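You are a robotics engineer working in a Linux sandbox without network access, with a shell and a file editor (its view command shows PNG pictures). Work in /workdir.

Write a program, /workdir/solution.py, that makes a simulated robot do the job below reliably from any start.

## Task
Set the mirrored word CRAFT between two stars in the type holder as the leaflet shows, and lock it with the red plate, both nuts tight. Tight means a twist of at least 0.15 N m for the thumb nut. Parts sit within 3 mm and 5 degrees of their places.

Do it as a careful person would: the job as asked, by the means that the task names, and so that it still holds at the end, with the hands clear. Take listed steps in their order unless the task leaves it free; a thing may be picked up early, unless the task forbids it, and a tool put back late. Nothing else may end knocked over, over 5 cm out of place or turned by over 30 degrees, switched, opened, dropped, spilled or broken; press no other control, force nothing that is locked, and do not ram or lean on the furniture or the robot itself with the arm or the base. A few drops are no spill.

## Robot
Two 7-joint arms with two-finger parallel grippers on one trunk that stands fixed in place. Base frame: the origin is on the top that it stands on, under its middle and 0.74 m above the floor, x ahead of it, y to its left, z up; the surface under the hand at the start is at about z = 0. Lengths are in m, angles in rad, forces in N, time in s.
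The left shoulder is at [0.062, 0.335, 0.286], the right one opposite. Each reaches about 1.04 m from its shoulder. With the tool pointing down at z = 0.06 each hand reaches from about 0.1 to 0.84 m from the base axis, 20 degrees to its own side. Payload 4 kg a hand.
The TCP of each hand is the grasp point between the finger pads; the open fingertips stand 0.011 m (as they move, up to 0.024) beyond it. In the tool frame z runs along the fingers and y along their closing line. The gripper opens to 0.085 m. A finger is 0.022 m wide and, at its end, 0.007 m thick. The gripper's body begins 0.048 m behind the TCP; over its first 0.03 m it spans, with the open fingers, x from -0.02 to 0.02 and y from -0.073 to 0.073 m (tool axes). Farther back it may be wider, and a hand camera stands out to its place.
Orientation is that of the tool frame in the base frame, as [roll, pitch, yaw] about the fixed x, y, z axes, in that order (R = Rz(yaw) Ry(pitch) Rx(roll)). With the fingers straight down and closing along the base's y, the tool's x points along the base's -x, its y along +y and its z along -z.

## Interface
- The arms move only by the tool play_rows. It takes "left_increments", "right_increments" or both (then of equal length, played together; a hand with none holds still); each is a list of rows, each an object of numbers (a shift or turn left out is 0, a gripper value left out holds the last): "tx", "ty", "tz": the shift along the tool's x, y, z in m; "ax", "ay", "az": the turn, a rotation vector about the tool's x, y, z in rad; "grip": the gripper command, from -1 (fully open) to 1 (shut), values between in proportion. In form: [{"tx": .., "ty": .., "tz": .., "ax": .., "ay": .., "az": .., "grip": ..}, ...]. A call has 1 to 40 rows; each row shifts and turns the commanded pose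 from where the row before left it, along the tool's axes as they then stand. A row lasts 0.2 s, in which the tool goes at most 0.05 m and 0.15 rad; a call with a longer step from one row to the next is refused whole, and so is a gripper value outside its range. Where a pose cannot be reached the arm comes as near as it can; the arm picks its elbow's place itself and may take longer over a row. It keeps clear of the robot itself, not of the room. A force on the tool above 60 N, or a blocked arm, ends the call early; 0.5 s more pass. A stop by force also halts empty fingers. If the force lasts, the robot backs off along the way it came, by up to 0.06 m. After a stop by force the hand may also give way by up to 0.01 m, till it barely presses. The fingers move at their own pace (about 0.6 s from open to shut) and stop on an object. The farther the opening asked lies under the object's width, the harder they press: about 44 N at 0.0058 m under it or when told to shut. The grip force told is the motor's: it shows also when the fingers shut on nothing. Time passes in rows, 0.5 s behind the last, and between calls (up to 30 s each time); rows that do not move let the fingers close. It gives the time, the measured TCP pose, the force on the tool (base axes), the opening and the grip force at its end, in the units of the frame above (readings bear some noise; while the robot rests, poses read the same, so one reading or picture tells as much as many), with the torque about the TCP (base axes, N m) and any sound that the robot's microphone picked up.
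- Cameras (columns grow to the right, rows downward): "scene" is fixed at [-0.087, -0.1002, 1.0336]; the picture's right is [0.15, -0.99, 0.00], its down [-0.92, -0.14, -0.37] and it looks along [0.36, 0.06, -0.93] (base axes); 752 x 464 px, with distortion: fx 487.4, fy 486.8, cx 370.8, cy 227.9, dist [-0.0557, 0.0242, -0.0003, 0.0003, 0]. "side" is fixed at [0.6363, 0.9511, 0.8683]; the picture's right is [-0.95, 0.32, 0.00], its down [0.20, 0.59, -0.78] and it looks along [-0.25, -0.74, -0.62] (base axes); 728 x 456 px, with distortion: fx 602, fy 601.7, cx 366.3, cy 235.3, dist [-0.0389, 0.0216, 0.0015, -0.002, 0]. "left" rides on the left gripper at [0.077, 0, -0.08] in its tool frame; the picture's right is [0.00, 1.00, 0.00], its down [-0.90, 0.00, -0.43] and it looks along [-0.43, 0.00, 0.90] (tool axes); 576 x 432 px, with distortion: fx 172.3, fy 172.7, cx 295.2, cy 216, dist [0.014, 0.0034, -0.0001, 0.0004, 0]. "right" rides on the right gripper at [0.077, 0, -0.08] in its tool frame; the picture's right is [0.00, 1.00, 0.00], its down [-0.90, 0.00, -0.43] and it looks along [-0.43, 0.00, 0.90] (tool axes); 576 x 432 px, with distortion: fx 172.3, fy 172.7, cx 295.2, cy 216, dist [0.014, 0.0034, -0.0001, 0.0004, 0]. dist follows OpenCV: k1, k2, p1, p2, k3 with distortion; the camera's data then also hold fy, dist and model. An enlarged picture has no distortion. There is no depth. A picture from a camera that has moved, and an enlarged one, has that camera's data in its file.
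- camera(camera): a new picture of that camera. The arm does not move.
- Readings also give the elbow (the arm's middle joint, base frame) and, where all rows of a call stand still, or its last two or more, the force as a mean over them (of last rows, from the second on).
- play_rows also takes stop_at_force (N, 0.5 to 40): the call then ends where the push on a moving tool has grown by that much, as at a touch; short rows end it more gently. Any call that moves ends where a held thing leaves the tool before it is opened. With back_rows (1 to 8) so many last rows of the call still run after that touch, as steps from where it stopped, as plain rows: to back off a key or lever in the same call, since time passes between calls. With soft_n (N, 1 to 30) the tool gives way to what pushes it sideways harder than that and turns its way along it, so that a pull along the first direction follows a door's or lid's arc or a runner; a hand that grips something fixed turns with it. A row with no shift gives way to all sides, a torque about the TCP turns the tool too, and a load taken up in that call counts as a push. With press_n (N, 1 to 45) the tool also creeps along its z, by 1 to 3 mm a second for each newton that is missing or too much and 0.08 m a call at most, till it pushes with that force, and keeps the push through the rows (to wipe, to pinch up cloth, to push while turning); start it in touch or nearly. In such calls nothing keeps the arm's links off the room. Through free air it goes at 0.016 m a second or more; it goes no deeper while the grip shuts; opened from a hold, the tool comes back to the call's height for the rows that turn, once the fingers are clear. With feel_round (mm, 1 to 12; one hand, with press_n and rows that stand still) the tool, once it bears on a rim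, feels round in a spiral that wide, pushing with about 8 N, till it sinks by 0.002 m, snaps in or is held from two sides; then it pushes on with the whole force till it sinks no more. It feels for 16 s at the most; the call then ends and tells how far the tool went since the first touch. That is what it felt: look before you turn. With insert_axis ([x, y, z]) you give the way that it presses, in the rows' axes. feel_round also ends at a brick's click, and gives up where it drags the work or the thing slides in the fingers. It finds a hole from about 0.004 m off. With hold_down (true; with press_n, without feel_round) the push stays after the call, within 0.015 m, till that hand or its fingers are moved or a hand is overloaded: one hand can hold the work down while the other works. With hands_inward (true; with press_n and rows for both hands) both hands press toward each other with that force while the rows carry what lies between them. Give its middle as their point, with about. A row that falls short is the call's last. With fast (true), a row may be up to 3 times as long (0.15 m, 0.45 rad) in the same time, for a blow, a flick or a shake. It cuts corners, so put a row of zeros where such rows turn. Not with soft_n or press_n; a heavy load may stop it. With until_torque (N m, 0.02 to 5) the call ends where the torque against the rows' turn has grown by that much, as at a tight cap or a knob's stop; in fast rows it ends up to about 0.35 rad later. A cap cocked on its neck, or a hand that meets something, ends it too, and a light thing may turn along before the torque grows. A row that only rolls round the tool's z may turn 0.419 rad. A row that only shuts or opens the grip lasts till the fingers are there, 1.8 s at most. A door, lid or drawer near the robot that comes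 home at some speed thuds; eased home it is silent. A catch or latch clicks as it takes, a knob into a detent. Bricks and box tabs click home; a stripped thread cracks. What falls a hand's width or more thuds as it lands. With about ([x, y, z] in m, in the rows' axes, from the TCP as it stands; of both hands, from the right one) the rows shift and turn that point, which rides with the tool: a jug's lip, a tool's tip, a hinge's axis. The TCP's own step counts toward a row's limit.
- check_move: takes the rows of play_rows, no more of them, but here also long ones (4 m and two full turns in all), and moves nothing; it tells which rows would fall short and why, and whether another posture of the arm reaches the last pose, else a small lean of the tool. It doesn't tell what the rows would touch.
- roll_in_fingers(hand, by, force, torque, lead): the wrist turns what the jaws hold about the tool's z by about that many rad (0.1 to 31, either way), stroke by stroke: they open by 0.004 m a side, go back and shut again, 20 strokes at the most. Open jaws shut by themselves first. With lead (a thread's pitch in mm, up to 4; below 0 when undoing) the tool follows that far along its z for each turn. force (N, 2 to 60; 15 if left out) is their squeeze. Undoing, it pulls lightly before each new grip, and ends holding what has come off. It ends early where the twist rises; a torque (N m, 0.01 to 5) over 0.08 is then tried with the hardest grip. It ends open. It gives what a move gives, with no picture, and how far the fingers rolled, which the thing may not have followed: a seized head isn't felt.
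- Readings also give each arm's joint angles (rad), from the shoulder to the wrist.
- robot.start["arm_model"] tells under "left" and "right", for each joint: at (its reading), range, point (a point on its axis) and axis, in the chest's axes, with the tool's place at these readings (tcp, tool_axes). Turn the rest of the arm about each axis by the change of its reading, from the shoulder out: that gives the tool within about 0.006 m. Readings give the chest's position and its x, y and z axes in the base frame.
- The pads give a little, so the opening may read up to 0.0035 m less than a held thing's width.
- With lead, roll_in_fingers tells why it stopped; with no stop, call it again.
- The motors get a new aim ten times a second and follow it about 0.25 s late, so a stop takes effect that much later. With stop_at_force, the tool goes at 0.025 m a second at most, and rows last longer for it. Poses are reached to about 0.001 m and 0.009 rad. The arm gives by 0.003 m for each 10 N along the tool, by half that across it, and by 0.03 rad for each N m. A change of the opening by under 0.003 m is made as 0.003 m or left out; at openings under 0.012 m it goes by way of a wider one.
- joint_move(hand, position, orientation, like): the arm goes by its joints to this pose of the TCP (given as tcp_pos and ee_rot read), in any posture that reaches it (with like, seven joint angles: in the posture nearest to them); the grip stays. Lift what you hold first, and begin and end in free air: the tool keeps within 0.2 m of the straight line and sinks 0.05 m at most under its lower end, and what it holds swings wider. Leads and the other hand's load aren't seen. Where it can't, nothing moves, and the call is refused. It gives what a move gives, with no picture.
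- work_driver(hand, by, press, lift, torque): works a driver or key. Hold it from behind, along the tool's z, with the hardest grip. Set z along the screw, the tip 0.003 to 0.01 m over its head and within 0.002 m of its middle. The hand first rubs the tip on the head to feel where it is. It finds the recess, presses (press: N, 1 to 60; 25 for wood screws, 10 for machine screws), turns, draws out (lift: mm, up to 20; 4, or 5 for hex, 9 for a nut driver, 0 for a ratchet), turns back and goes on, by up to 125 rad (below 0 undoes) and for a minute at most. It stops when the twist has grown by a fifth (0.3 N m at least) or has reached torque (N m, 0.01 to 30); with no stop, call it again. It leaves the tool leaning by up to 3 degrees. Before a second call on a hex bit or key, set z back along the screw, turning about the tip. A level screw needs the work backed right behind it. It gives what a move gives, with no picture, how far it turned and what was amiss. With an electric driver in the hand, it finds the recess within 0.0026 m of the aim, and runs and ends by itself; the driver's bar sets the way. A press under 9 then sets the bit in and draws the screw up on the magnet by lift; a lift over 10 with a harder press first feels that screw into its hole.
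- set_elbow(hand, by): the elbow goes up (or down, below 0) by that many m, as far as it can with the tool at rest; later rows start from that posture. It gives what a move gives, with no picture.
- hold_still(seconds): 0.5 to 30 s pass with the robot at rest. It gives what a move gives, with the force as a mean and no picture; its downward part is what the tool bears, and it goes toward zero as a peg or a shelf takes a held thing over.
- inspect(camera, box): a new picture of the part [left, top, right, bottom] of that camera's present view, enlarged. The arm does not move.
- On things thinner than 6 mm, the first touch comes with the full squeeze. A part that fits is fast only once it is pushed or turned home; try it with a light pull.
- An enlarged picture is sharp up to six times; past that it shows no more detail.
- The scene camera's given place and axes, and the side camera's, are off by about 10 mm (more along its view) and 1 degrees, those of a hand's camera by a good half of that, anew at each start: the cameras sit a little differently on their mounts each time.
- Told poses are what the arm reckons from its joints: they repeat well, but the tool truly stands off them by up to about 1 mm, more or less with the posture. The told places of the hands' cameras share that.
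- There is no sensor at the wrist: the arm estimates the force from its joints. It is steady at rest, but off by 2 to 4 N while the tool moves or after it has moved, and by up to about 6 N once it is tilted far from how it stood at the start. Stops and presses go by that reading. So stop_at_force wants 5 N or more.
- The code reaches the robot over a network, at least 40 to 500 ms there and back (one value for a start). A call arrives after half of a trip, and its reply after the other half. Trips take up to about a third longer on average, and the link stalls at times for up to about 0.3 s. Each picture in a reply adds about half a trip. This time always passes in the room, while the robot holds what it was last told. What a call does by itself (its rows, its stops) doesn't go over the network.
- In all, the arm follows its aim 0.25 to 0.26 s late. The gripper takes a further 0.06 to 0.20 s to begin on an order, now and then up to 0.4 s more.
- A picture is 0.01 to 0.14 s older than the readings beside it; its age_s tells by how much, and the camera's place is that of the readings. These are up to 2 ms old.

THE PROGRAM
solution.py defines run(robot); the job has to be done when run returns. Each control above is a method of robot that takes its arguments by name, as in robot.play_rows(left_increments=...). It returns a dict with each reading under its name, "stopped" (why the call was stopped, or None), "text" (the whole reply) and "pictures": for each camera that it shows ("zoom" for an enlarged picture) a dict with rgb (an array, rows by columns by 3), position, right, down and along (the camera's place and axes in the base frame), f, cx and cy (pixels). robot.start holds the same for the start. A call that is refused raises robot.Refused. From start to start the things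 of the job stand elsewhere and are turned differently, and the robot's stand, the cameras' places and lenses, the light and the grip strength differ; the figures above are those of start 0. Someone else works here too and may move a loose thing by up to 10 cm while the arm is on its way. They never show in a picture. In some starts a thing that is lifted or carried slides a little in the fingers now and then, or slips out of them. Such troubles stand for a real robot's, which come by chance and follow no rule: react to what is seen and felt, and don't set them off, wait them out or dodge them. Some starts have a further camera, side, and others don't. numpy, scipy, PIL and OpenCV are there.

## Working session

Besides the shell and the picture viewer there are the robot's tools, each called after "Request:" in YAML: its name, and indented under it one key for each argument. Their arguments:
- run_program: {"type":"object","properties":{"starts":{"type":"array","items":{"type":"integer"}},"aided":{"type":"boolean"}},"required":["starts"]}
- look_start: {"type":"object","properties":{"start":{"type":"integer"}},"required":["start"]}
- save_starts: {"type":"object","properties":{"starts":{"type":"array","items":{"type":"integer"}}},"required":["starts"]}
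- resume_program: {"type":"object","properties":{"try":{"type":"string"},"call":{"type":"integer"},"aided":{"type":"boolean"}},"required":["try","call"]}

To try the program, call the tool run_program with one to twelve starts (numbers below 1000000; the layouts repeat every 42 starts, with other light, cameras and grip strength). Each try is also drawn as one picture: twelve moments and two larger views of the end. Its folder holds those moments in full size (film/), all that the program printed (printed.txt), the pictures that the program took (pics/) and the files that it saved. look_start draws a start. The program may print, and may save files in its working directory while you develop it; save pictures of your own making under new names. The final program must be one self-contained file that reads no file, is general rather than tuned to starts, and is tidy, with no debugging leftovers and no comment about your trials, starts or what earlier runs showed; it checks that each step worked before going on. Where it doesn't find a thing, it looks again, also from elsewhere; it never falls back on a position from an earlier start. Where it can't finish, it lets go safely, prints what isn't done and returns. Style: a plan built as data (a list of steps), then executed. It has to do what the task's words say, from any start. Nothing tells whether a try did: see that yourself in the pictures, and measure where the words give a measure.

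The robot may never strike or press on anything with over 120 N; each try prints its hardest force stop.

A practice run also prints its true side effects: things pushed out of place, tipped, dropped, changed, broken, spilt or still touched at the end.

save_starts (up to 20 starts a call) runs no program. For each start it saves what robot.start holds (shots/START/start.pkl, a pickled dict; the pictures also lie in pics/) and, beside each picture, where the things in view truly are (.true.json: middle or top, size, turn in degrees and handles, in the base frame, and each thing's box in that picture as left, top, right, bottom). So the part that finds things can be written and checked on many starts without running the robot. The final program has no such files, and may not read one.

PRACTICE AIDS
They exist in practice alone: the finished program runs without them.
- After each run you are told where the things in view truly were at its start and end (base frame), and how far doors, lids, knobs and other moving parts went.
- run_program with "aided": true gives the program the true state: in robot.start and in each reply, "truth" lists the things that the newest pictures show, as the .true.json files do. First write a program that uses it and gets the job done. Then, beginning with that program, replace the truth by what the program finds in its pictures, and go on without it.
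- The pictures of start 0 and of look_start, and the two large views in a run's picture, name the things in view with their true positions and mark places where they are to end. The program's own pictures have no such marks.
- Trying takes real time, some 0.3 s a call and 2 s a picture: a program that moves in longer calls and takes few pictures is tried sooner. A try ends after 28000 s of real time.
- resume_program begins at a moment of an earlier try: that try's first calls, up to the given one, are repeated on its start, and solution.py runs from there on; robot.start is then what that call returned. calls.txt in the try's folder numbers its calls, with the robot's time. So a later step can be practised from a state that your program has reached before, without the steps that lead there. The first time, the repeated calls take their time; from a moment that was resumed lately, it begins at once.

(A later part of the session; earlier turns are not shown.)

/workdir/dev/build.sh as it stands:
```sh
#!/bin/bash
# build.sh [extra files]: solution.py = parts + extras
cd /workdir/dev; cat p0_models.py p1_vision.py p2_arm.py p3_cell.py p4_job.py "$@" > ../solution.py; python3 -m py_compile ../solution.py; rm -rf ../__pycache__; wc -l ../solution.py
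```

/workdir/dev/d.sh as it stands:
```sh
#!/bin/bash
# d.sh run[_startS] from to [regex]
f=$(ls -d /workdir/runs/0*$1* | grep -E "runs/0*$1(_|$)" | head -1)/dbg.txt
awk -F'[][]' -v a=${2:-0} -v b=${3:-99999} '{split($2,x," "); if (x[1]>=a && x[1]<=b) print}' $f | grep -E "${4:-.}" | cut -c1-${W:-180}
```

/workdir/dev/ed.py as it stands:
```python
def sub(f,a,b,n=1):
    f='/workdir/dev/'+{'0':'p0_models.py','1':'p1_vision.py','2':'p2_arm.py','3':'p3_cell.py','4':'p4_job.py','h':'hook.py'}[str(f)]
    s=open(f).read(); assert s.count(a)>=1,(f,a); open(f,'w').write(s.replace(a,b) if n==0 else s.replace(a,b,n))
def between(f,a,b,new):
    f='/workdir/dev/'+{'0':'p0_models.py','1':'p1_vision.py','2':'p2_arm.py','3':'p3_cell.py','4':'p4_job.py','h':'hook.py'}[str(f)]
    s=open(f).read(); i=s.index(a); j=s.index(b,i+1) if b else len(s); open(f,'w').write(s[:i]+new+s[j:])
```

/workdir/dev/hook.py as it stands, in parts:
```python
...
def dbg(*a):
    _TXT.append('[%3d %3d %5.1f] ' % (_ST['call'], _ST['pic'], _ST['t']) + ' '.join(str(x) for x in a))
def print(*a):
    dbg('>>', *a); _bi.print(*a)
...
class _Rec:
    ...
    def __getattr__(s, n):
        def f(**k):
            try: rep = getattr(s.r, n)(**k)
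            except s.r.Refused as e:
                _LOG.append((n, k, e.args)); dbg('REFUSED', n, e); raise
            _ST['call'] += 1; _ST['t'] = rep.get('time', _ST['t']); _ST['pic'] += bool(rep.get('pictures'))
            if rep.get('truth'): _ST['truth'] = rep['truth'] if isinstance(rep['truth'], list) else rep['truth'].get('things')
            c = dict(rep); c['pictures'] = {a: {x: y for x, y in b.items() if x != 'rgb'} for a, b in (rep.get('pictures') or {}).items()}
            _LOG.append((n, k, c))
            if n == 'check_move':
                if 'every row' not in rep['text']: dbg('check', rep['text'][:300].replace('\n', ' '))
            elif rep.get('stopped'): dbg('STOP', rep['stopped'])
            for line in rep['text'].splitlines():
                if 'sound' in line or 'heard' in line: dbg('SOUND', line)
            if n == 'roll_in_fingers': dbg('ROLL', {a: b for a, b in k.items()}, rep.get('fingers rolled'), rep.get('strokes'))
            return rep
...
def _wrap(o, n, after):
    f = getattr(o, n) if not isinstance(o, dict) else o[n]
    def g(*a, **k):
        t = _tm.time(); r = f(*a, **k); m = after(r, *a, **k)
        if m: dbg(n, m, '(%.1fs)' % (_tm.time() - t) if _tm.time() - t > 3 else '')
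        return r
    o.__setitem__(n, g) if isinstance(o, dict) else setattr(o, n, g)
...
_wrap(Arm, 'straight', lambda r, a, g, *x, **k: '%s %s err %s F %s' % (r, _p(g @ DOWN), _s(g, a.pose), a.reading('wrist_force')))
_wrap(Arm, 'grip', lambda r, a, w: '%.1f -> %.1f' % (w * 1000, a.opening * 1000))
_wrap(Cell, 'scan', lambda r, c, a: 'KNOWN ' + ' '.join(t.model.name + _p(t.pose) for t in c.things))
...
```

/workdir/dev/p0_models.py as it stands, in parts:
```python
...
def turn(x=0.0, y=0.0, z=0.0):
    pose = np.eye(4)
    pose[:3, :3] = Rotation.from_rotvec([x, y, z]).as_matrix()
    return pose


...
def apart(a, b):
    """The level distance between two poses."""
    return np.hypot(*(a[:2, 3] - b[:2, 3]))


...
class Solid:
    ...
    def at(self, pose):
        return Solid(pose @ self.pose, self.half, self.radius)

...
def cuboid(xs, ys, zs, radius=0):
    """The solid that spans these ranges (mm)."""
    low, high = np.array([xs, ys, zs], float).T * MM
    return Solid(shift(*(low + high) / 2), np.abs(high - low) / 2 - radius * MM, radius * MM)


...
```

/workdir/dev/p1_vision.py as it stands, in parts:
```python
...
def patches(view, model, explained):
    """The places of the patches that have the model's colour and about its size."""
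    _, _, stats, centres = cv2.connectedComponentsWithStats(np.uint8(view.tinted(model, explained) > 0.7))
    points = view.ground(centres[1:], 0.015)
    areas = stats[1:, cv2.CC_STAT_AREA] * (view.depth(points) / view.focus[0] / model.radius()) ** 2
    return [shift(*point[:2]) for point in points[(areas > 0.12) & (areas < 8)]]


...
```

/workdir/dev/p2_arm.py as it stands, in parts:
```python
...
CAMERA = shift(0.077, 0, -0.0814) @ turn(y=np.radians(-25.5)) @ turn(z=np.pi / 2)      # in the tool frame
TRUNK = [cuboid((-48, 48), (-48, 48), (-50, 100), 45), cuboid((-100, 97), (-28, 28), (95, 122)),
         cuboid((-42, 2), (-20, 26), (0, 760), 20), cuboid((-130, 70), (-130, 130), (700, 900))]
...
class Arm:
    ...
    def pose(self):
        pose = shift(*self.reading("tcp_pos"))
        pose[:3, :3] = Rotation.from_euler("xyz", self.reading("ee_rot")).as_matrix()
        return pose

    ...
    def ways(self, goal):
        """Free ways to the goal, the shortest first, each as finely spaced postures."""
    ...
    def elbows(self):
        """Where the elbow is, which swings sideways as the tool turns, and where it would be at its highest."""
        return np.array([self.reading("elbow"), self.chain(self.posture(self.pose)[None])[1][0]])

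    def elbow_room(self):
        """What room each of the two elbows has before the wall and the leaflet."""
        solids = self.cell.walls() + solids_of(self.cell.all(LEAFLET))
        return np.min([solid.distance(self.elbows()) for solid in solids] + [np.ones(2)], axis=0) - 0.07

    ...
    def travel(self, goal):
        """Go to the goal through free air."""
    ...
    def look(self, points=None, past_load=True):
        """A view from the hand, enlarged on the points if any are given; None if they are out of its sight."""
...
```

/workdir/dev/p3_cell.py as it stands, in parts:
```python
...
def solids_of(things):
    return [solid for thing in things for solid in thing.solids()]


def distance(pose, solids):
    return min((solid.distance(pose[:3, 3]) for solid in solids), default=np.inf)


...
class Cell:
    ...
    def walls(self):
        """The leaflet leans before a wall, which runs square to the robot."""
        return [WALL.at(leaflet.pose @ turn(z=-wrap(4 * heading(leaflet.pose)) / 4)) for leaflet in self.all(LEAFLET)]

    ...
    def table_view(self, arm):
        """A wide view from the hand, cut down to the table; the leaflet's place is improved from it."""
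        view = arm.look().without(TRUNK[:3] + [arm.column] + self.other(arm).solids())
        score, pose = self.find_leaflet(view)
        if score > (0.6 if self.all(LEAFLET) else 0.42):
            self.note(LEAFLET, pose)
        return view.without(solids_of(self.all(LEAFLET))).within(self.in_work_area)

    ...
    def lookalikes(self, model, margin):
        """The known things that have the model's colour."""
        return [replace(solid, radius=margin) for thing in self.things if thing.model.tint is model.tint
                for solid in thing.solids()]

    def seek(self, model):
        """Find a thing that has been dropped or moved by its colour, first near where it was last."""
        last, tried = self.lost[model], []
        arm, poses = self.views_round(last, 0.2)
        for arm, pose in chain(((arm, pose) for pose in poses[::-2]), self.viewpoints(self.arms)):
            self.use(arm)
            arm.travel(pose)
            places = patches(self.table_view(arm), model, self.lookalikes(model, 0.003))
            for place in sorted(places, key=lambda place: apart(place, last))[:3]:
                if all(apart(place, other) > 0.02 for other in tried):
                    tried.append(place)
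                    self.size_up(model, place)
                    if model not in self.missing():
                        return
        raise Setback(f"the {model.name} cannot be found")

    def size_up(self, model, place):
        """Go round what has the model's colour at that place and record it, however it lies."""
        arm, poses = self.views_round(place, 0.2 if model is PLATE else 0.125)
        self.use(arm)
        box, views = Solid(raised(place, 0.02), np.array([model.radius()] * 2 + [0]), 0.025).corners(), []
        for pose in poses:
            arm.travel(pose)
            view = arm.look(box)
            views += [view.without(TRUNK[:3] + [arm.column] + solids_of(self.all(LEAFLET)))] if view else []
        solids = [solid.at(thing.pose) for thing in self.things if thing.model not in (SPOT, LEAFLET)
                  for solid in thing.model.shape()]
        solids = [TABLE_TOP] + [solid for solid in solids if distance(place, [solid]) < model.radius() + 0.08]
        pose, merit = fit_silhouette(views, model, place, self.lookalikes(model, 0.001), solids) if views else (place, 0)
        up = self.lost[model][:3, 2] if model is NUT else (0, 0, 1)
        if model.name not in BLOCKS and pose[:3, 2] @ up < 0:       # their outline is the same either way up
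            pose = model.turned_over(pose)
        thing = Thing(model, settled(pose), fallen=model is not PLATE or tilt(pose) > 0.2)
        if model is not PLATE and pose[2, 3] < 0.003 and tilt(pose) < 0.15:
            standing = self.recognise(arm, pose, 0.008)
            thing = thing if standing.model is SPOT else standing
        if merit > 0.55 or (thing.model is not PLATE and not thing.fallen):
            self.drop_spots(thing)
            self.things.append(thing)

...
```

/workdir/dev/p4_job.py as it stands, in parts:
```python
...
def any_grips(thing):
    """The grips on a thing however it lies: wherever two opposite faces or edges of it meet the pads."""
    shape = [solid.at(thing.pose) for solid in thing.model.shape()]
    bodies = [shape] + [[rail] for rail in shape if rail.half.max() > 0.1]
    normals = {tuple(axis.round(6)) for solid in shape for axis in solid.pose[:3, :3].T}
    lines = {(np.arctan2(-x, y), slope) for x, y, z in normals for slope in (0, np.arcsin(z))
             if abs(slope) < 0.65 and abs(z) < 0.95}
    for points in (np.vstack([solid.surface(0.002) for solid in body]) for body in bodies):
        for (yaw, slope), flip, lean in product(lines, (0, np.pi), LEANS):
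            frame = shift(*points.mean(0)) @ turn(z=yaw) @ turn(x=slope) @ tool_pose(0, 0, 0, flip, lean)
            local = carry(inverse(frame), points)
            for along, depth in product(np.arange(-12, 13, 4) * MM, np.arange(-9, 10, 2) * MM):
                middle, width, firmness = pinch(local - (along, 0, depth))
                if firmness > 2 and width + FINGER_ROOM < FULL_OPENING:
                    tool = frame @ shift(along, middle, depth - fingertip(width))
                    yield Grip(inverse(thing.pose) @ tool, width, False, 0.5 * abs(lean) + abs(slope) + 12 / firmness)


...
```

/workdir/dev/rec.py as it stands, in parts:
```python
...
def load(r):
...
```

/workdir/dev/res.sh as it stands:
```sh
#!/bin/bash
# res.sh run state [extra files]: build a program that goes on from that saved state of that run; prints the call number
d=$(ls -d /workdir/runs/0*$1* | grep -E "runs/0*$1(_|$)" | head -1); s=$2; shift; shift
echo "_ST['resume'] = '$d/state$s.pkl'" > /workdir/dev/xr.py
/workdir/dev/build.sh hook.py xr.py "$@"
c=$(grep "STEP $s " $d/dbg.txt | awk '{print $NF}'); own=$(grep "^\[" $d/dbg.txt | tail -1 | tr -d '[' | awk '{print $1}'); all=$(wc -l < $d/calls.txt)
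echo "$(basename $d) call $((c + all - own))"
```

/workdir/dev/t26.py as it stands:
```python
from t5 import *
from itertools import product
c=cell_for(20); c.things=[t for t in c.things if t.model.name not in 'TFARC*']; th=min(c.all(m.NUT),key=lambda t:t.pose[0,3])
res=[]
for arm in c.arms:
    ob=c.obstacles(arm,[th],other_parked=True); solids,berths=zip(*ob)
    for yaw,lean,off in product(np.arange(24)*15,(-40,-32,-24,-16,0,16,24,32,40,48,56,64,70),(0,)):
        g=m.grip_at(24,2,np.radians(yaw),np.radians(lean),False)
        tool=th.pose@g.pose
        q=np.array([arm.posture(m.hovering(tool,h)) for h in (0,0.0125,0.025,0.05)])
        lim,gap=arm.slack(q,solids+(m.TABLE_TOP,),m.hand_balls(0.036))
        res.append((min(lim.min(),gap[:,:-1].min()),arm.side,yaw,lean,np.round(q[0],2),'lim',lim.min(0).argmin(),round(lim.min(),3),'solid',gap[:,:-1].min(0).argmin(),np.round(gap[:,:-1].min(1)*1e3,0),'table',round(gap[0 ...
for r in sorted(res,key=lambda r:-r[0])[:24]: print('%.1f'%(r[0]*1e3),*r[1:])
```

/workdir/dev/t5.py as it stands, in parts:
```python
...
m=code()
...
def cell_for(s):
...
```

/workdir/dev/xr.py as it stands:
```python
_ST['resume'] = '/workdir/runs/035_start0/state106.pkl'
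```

View /workdir/v/a.png

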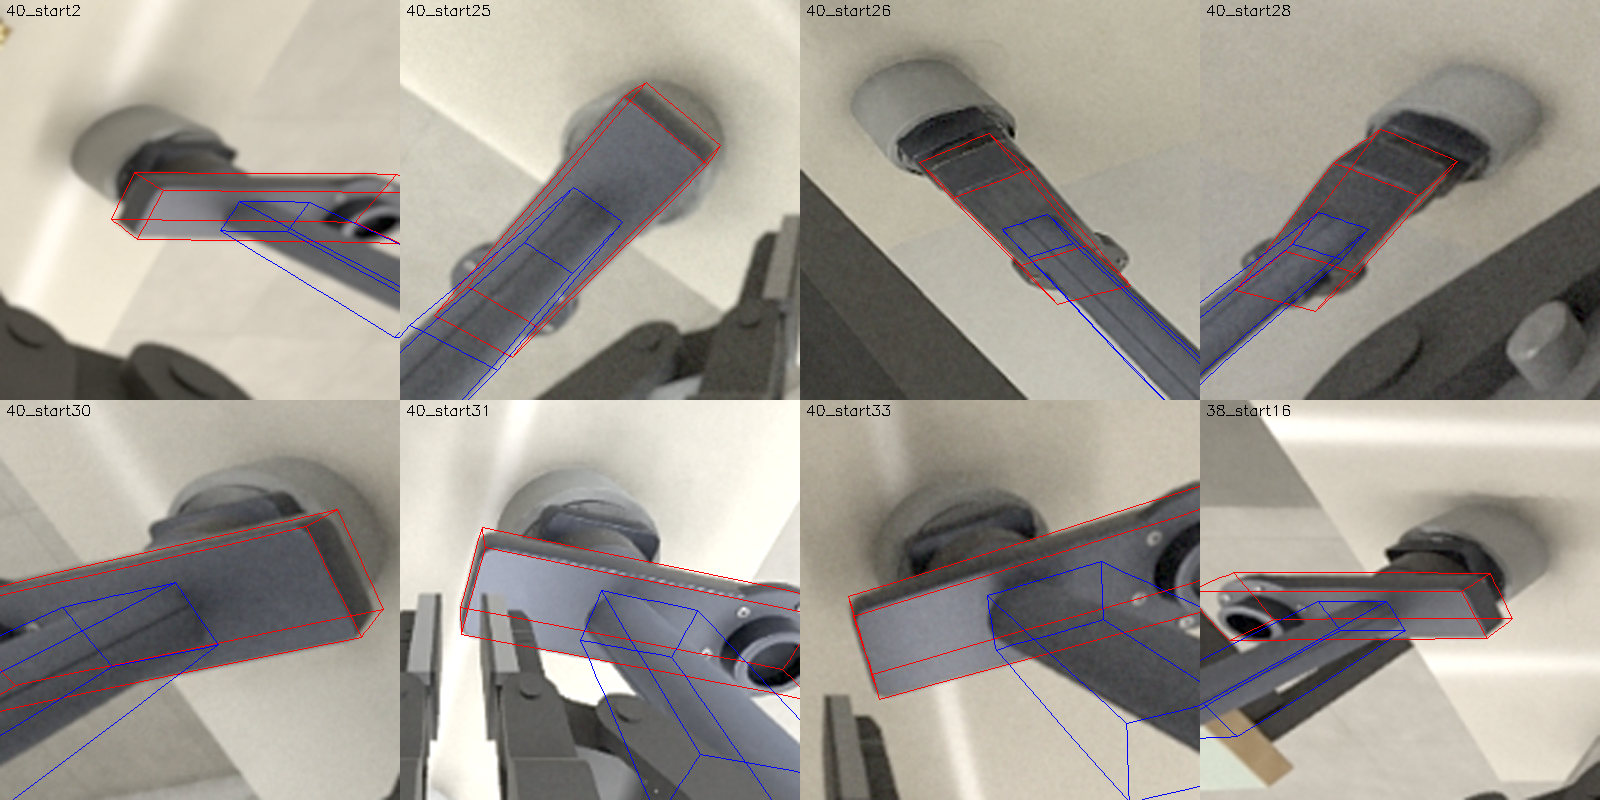

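```bash
cd /workdir/dev; python3 - <<'E'
from ed import *
between(2,'TRUNK = [','TABLE_TOP','''POLE = [*(cuboid((-46, 46), (-19, 19), (0, 80)).at(turn(z=k * np.pi / 4)) for k in range(4)),
        cuboid((-125, 76), (-28, 28), (80, 110)), cuboid((-50, 14), (-22, 22), (80, 760))]
TRUNK = [*POLE, cuboid((-130, 70), (-130, 130), (700, 900))]
''')
sub(3,'TRUNK[:3]','POLE',0)
# size_up: skip poses that cannot be got to; a flat nut stands
sub(3,'''        for pose in poses:
            arm.travel(pose)
            view = arm.look(box)
''','''        for pose in (pose for pose in poses if any(True for _ in arm.ways(pose))):
            arm.travel(pose)
            view = arm.look(box)
''')
sub(4,'''    shape = [solid.at(thing.pose) for solid in thing.model.shape()]
    bodies''','''    slim = (1, 1 if thing.model.repeat else 0.25, 1)        # a round thing is held through its middle only
    shape = [replace(solid, half=solid.half * slim).at(thing.pose) for solid in thing.model.shape()]
    bodies''')
E
grep -n "TRUNK" p*.py; python3 t26.py | head -12; W=220 ./d.sh 40_start20 108 330 'SIL|patches|>>|recognise|supports|TAKE' | head -70
```

```text
p2_arm.py:11:TRUNK = [*POLE, cuboid((-130, 70), (-130, 130), (700, 900))]
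p3_cell.py:148:        return ([(solid, 0.025) for solid in (*TRUNK, arm.column)] + [(wall, 0.04) for wall in self.walls()]
p4_job.py:150:    solids = solids_of(other for other in cell.things if other is not thing) + TRUNK
17.4 left 0 -40 [ 0.38 -0.93  0.03  0.93 -0.7  -0.  ] lim 0 0.123 solid 4 [17. 21. 28. 32.] table 4 0.6089422733880445
17.4 right 0 -40 [ 0.42  1.01  0.03 -1.01 -0.7  -0.  ] lim 5 0.159 solid 4 [17. 21. 28. 32.] table 4 0.6089422733880445
17.2 right 15 -40 [ 0.47  1.08  0.03 -0.82 -0.7  -0.  ] lim 5 0.152 solid 4 [17. 27. 34. 37.] table 4 0.6264124607111092
17.2 left 15 -40 [ 0.33 -0.85  0.03  1.11 -0.7  -0.  ] lim 0 0.077 solid 4 [17. 27. 34. 37.] table 4 0.6264124607111137
17.0 left 30 -40 [ 0.28 -0.79  0.03  1.31 -0.7  -0.  ] lim 0 0.026 solid 4 [17. 28. 36. 38.] table 4 1.2183061370489896
17.0 right 30 -40 [ 0.5   1.17  0.03 -0.64 -0.7  -0.  ] lim 5 0.143 solid 4 [17. 28. 36. 38.] table 4 0.6436859286873302
15.1 right 45 -40 [ 0.53  1.26  0.03 -0.47 -0.7  -0.  ] lim 5 0.134 solid 1 [15. 26. 36. 38.] table 4 0.8481170462691581
10.3 right 345 -40 [ 0.37  0.95  0.03 -1.21 -0.7  -0.  ] lim 0 0.119 solid 20 [10. 13. 19. 26.] table 4 0.9778519619175488
10.3 left 345 -40 [ 0.42 -1.02  0.03  0.76 -0.7  -0.  ] lim 5 0.158 solid 20 [10. 13. 19. 26.] table 4 0.9778519619175488
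9.6 right 60 -40 [ 0.55  1.35  0.03 -0.3  -0.7  -0.  ] lim 5 0.125 solid 1 [10. 20. 30. 37.] table 4 1.2312920849404017
6.4 left 0 -32 [ 0.36 -1.01  0.03  1.01 -0.56 -0.  ] lim 0 0.102 solid 4 [ 6. 13. 18. 23.] table 4 1.4851158233536887
6.4 right 0 -32 [ 0.4   1.09  0.03 -1.09 -0.56 -0.  ] lim 3 0.134 solid 4 [ 6. 13. 18. 23.] table 4 1.4851158233536903
[109  43 160.4] patches nut (297.7 22.7 0.0|-0.0) (305.3 -51.1 0.0|-0.0) 
[130  50 176.9] SIL nut 7 views merit 0.00 centre [334.14   4.45  13.44] tilt 143 up [ 0.6  0.  -0.8] (1.2s)
[151  57 201.6] SIL nut 7 views merit 0.22 centre [293.92 -52.17   7.45] tilt 3 up [ 0.05 -0.    1.  ] (1.2s)
[152  58 201.6]   supports [0.29]
[152  58 201.6] recognise small thing (294.2 -52.3 0.0|-30.3) 
[155  59 207.7] patches nut (427.8 -144.2 0.0|-0.0) 
[176  66 232.5] SIL nut 7 views merit 0.03 centre [ 448.62 -127.24   13.65] tilt 58 up [ 0.85 -0.    0.53] (1.0s)
[179  67 235.7] patches nut  
[182  68 239.4] patches nut (434.9 170.0 0.0|-0.0) (262.9 216.2 0.0|-0.0) (417.8 -20.4 0.0|-0.0) (391.5 -52.4 0.0|-0.0) (302.5 24.1 0.0|-0.0) (405.5 -104.4 0.0|-0.0) (452.1 -147.0 0.0|-0.0) (416.6 -145.3 0.0|-0.0) (312.1
[203  75 254.2] SIL nut 7 views merit 0.01 centre [402.91 -25.78   5.92] tilt 6 up [ 0.1 -0.   1. ] (2.4s)
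[204  76 254.2]   supports [0.25]
[204  76 254.2] recognise small thing (402.7 -26.3 0.0|-113.1) (3.9s)
[225  83 274.9] SIL nut 7 views merit 0.01 centre [387.32 -27.57   6.18] tilt 4 up [ 0.07 -0.    1.  ] (2.2s)
[226  84 274.9]   supports []
[226  84 274.9] recognise small thing (387.4 -28.0 0.0|-75.3) (3.8s)
[231  85 285.3] patches nut  
[236  86 293.3] patches nut (79.7 27.0 0.0|-0.0) 
[245  89 304.2] >> Setback in 'find the parts': the right arm finds no free way
[248  90 315.5] patches nut  
[251  91 320.7] patches nut (430.1 -147.6 0.0|-0.0) 
[272  98 344.8] SIL nut 7 views merit 0.02 centre [ 452.33 -126.7    27.17] tilt 67 up [ 0.92 -0.    0.38] (1.1s)
[275  99 348.1] patches nut  
[278 100 351.6] patches nut (435.4 171.2 0.0|-0.0) (452.1 127.9 0.0|-0.0) (262.6 217.1 0.0|-0.0) (417.5 -21.2 0.0|-0.0) (394.0 -62.7 0.0|-0.0) (302.2 23.7 0.0|-0.0) (452.2 -148.0 0.0|-0.0) (412.7 -131.5 0.0|-0.0) (311.2 
[299 107 366.6] SIL nut 7 views merit 0.00 centre [387.51 -26.11   6.34] tilt 3 up [0.05 0.   1.  ] (2.5s)
[300 108 366.6]   supports [0.25]
[300 108 366.6] recognise small thing (387.6 -26.4 0.0|-75.5) (4.2s)
[321 115 387.9] SIL nut 7 views merit 0.02 centre [432.83 -63.28  18.11] tilt 116 up [ 0.9  -0.   -0.44] (3.0s)
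```

```bash
cd /workdir/dev; python3 - <<'E'
from ed import *
sub(3,'''            places = patches(self.table_view(arm), model, self.lookalikes(model, 0.003))
''','''            places = [place for place in patches(self.table_view(arm), model, self.lookalikes(model, 0.003))
                      if apart(place, last) < 0.12 or distance(place, solids_of(self.things)) > 0.02]
''')
sub('h','''_wrap(Arm, 'grip',''','''_wrap(Arm, 'lift_elbow', lambda r, a: '%s %s room %s' % (a.side, a.elbows().round(3).tolist(), a.elbow_room()))
_wrap(Arm, 'grip',''')
sub('h','''if 'sound' in line or 'heard' in line: dbg('SOUND', line)''','''if 'sound' in line or 'heard' in line: dbg('SOUND', line)
                if 'leant' in line or 'hardest press' in line: print('LEAN', line)''')
E
./res.sh 40_start26 14
```

```text
2231 ../solution.py
040_start26 call 725
```

Request:
resume_program:
  try: "040_start26"
  call: 725

```text
start 26: the program ran to its end; ended at 1187 s after 123 calls; force stops 0; side effects: none; picture: runs/041_start26/film.png
truly, at the start (base frame, m): type holder middle [0.498, -0.027, 0.019], turned 174.0 degrees; star type block middle [0.383, 0.143, 0.014], turned 100.0 degrees; letter t type block middle [0.754, 0.097, 0.014], turned -117.0 degrees; letter f type block middle [0.749, 0.201, 0.014], turned -156.0 degrees; letter a type block middle [0.563, 0.089, 0.014], turned 175.0 degrees; letter r type block middle [0.717, -0.103, 0.014], turned -52.0 degrees; letter c type block middle [0.65, 0.207, 0.014], turned -79.0 degrees; star type block middle [0.681, 0.151, 0.014], turned -123.0 degrees; keeper plate middle [0.29, -0.128, 0.015], turned 180.0 degrees; thumb nut middle [0.476, 0.166, 0.006], turned 14.0 degrees; thumb nut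 middle [0.209, 0.006, 0.006], turned 23.0 degrees; plate rest middle [0.29, -0.128, 0.006], turned 180.0 degrees; leaflet middle [0.608, -0.362, 0.133], turned -172.0 degrees; letter k type block middle [0.71, -0.02, 0.014], turned 177.0 degrees; letter l type block middle [0.77, -0.09, 0.014], turned -177.0 degrees
truly, at the end (base frame, m): type holder middle [0.498, -0.027, 0.019], turned 174.0 degrees; star type block middle [0.616, -0.039, 0.026], turned 174.0 degrees; letter t type block middle [0.599, -0.038, 0.026], turned 174.0 degrees; letter f type block middle [0.581, -0.036, 0.026], turned 174.0 degrees; letter a type block middle [0.562, -0.034, 0.026], turned 174.0 degrees; letter r type block middle [0.541, -0.031, 0.026], turned 174.0 degrees; letter c type block middle [0.521, -0.029, 0.026], turned 174.0 degrees; star type block middle [0.503, -0.027, 0.026], turned 174.0 degrees; keeper plate middle [0.56, -0.033, 0.023], turned -6.0 degrees; thumb nut middle [0.66, -0.044, 0.032], turned 21.0 degrees; thumb nut middle [0.458, -0.022, 0.032], turned 180.0 degrees; leaflet middle [0.608, -0.362, 0.133], turned -172.0 degrees; plate rest middle [0.29, -0.128, 0.006], turned 180.0 degrees
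Done: put a nut on the stud at the handle
Done: tighten the nut at the handle
Done: take the hands away
real time 244, sim 1186, calls 123, pictures 8
```

```bash
cd /workdir/dev; W=230 ./d.sh 41 0 999 'lift|travel|STOP|LEAN|>>'; grep -n set_elbow ../runs/041_start26/calls.txt; python3 - <<'E'
import pickle
st,log=pickle.load(open('/workdir/runs/041_start26/log.pkl','rb'))
for i,(n,k,c) in enumerate(log):
    if n=='set_elbow':
        p=[x for x in log[:i] if isinstance(x[2],dict) and 'right_elbow' in x[2]][-1][2]
        s=k['hand']
        print(i,k,'t',p['time'],c['time'],p[s+'_elbow'],c[s+'_elbow'],p[s+'_tcp_pos'],c[s+'_tcp_pos'],c['stopped'],c['text'].splitlines()[-2:])
E
```

```text
[  5   0 982.4] travel right (209.5 5.2 76.8|-30.0) err [-0.14 -0.48 0.62|5.6 2.0 3.4] j [ 0.87  0.54 -0.38  2.08  0.36  0.57 -2.04] (3.2s)
[ 15   1 998.8] travel right (592.8 -58.7 140.0|143.8) err [0.61 0.36 0.40|-1.6 -3.0 -2.2] j [ 0.04  1.09 -1.15  1.13  0.96  1.44  1.49] (7.5s)
[ 21   5 1002.8] travel right (456.6 -22.1 76.2|143.9) err [0.62 0.10 -0.23|-0.0 -3.4 -2.1] j [ 0.07  1.05 -1.13  1.6   1.02  1.18  1.07] 
[ 24   5 1007.1] STOP stopped in row 8 (right hand): the force on the tool changed by as much as was asked; the commanded pose now lies on the row's line, as far along as the tool got
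[ 25   5 1008.6] STOP stopped in row 3 (right hand): the force on the tool changed by as much as was asked; the commanded pose now lies on the row's line, as far along as the tool got
[ 27   5 1011.3] >> Done: put a nut on the stud at the handle
[ 31   5 1015.3] travel right (576.3 -72.2 140.0|113.9) err [-0.02 -0.27 -0.50|-1.6 -0.0 4.7] j [ 0.01  1.02 -1.06  1.23  0.86  1.35  0.98] 
[ 36   8 1018.7] travel right (457.8 -23.0 109.3|113.9) err [-0.11 0.63 0.42|-1.6 -2.0 2.6] j [ 0.09  0.94 -1.06  1.57  0.88  1.17  0.64] 
[109   8 1165.4] STOP the twist at the wrist rose to the torque asked for
[117   8 1177.9] STOP stopped in row 9 (right hand): the force on the tool changed by as much as was asked; the commanded pose now lies on the row's line, as far along as the tool got
[118   8 1179.1] >> Done: tighten the nut at the handle
[119   8 1181.5] lift_elbow right [[0.302, -0.211, 0.609], [0.268, -0.169, 0.615]] room [0.24 0.29] 
[123   8 1186.5] travel right (470.0 -330.0 330.0|-0.0) err [0.10 -0.70 -0.00|-1.6 -2.0 2.0] j [-0.03  0.24 -0.04  1.5   0.01  1.4  -0.01] (4.3s)
[123   8 1186.5] >> Done: take the hands away
844:844 1181.5 s set_elbow
118 {'hand': 'right', 'by': 0.3} t 1179.1 1181.5 [0.405, -0.3112, 0.526] [0.3021, -0.2112, 0.6089] [0.458, -0.0234, 0.1021] [0.4578, -0.0234, 0.102] None ['chest position: [-0.0, 0.0001, 0.2859]', 'chest axes: [[1.0, 0.0, 0.0], [0.0, 1.0, 0.0], [0.0, 0.0, 1.0]]']
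```

```bash
cd /workdir/dev; (python3 t5.py $(seq 0 2 41) > /tmp/a.txt &  python3 t5.py $(seq 1 2 41) > /tmp/b.txt; wait); cat /tmp/a.txt /tmp/b.txt | sort -n | cut -c1-170; python3 - <<'E'
from t5 import *
out=[]
for s in range(42):
    c=cell_for(s); w=c.walls()
    if not w: continue
    d=min((w[0].distance(t.pose[:3,3]),t.model.name) for t in c.things if t.model is not m.LEAFLET)
    out.append('%d:%s %.0f sh %.0f'%(s,d[1],d[0]*1000,1000*min(w[0].distance(a.shoulder) for a in c.arms)))
print('; '.join(out))
E
```

```text
0 *:r T:r F:r(0.3,1.2) A:l R:l C:l *:l plate:l nut:l nut:l 2s
1 *:r T:r(0.0,1.2) F:r A:l[-15]>r R:l C:l[-40]>r *:l[-24]>r plate:r nut:r nut:l 6s
2 *:r T:r F:l A:l R:l C:l *:l plate:l nut:l nut:l[-15]>l 9s
3 *:r T:r F:r A:r(1.9,0.0) R:r[-40]>r C:r *:l[-40]>r plate:r nut:r nut:l 4s
4 *:r T:l F:l A:r[8]>r R:l[-24]>r C:l[-40]>l *:r(0.0,1.2) plate:r nut:l nut:l 5s
5 *:l T:r F:r[24]>r A:l[15]>l R:l C:l *:l plate:l nut:l nut:r 4s
6 *:r T:r F:r A:r R:r C:r *:r(1.3,0.6) plate:l nut:r nut:r 2s
7 *:l T:l F:r A:r R:l C:l *:r plate:r nut:l nut:l(2.0,0.0) 2s
8 *:l T:r[24]>r F:l[24]>l A:l R:l C:l *:r plate:l nut:r nut:r 4s
9 *:r T:l F:r A:l R:l(1.2,0.0) C:l *:r plate:r nut:l nut:l[-8]>l 10s
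10 *:r T:r F:r A:r R:l[-40]>r C:r *:l(1.1,0.0) plate:l nut:l nut:l 3s
11 *:l T:l(0.3,1.2) F:r A:l R:l C:r *:r plate:r nut:l nut:l 2s
12 *:l T:r F:r A:l R:r C:l *:r plate:l nut:r nut:r 2s
13 *:r T:r F:r(1.2,0.0) A:l(0.6,1.1) R:r[-24]>r C:r *:r plate:r nut:l nut:l(1.4,0.0) 3s
14 *:r T:l[-15]>r F:r A:l(0.2,1.2) R:r C:r[15]>r *:l plate:l nut:l(0.0,1.4) nut:l(1.5,0.0) 5s
15 *:l T:l F:r A:l R:r C:r *:r plate:l nut:l nut:r 2s
16 *:l T:l F:r A:r R:l C:l *:l plate:l nut:l nut:FAIL 2s
17 *:r T:l F:r A:r R:r C:r[31]>r *:l plate:l nut:l nut:l 3s
18 *:r T:l F:l[-15]>r A:r R:r C:l[-40]>r *:r[-8]>r plate:r nut:l nut:l 5s
19 *:r T:r[15]>r F:r A:r R:l C:l *:l[31]>l plate:l nut:l nut:r 5s
20 *:r T:l(0.5,1.7) F:r A:r R:r(0.0,1.3) C:r *:r(1.7,0.0) plate:r nut:r nut:l[-40]>r 11s
21 *:l T:l F:r A:r R:r C:r *:r plate:r nut:r[-15]>r nut:l[-15]>l 20s
22 *:l T:l F:l A:l R:r C:r *:l plate:l nut:l nut:l 2s
23 *:r T:r F:l A:l R:l C:l[24]>l *:l plate:l nut:r nut:r 3s
24 *:r T:r F:r(0.2,1.0) A:r R:l(1.0,0.0) C:l *:r plate:r nut:l nut:l 2s
25 *:r T:r F:r A:r R:l(1.6,0.0) C:r *:r plate:r nut:l nut:l 2s
26 *:l T:l[15]>l F:l A:l R:r C:l *:l plate:l nut:r nut:r 3s
27 *:r T:l[-24]>l F:l A:r R:l C:l *:r[-24]>r plate:r nut:l nut:l 5s
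28 *:r T:r F:r A:r R:r C:r *:l[31]>r plate:l nut:l nut:r 3s
29 *:l T:l F:r A:r R:r C:r *:r plate:r nut:l nut:l[-24]>l 11s
30 *:r T:r F:r A:r[-8]>r R:l[-24]>r C:r(1.1,0.2) *:l[-31]>r plate:r nut:l nut:l(1.3,0.0) 6s
31 *:l(0.8,1.6) T:r F:l(0.6,1.1) A:r R:r[-31]>r C:r *:l[-40]>r plate:r nut:r nut:l 5s
32 *:l T:l[-24]>l F:r A:l R:l C:l(1.5,0.6) *:r(1.4,0.0) plate:r nut:l nut:r 3s
33 *:r T:l[-40]>r F:r A:l(1.5,0.3) R:r[-8]>r C:r[-24]>r *:r[-31]>r plate:r nut:l(0.0,1.1) nut:l 7s
34 *:r(0.0,1.3) T:l[-31]>r F:r[-8]>r A:r(1.4,0.0) R:l C:l[-15]>l *:l[-24]>l plate:l nut:l(1.1,0.6) nut:l(1.3,0.0) 7s
35 *:l T:l F:l A:l(1.4,0.0) R:l C:l *:l plate:l nut:l nut:l 2s
36 *:r T:r F:r A:l R:l C:l *:r[-24]>r plate:r nut:l nut:r[-40]>l 12s
37 *:r T:r F:r A:l R:l C:r *:r(1.5,1.0) plate:r nut:l nut:r[-40]>l 11s
38 *:r T:r F:r A:l R:r C:r[24]>r *:r plate:l nut:l nut:r 4s
39 *:l T:l F:r(1.0,0.7) A:r R:r C:r *:r plate:r nut:l nut:r[-15]>l 11s
40 *:l T:l F:l A:r R:r(0.1,1.2) C:r *:l plate:l nut:l nut:l(1.4,0.0) 2s
41 *:l T:l(1.3,0.7) F:r A:l R:r[-24]>r C:r *:r plate:r nut:l nut:l 4s
0:R 378 sh 682; 1:* 328 sh 733; 2:plate 357 sh 731; 3:T 309 sh 679; 4:T 325 sh 706; 5:F 366 sh 179; 6:* 307 sh 188; 7:A 308 sh 776; 8:* 347 sh 167; 9:T 217 sh 725; 10:* 284 sh 701; 11:T 202 sh 682; 12:R 357 sh 174; 13:plate 354 sh 710; 14:* 252 sh 727; 15:R 334 sh 189; 16:F 317 sh 162; 17:F 318 sh 169; 18:* 321 sh 724; 19:F 324 sh 227; 20:C 324 sh 703; 21:R 291 sh 760; 22:T 336 sh 759; 23:plate 359 sh 175; 24:R 253 sh 675; 25:T 309 sh 754; 26:plate 384 sh 182; 27:T 185 sh 711; 28:C 334 sh 197; 29:* 306 sh 773; 30:plate 334 sh 669; 31:plate 356 sh 705; 32:plate 341 sh 775; 33:F 322 sh 642; 34:R 266 sh 644; 35:* 290 sh 777; 36:plate 323 sh 739; 37:A 266 sh 745; 38:* 325 sh 158; 39:plate 367 sh 775; 40:C 336 sh 764; 41:A 325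 sh 744
```

```bash
cd /workdir/dev; ./build.sh hook.py
```

```text
2230 ../solution.py
```

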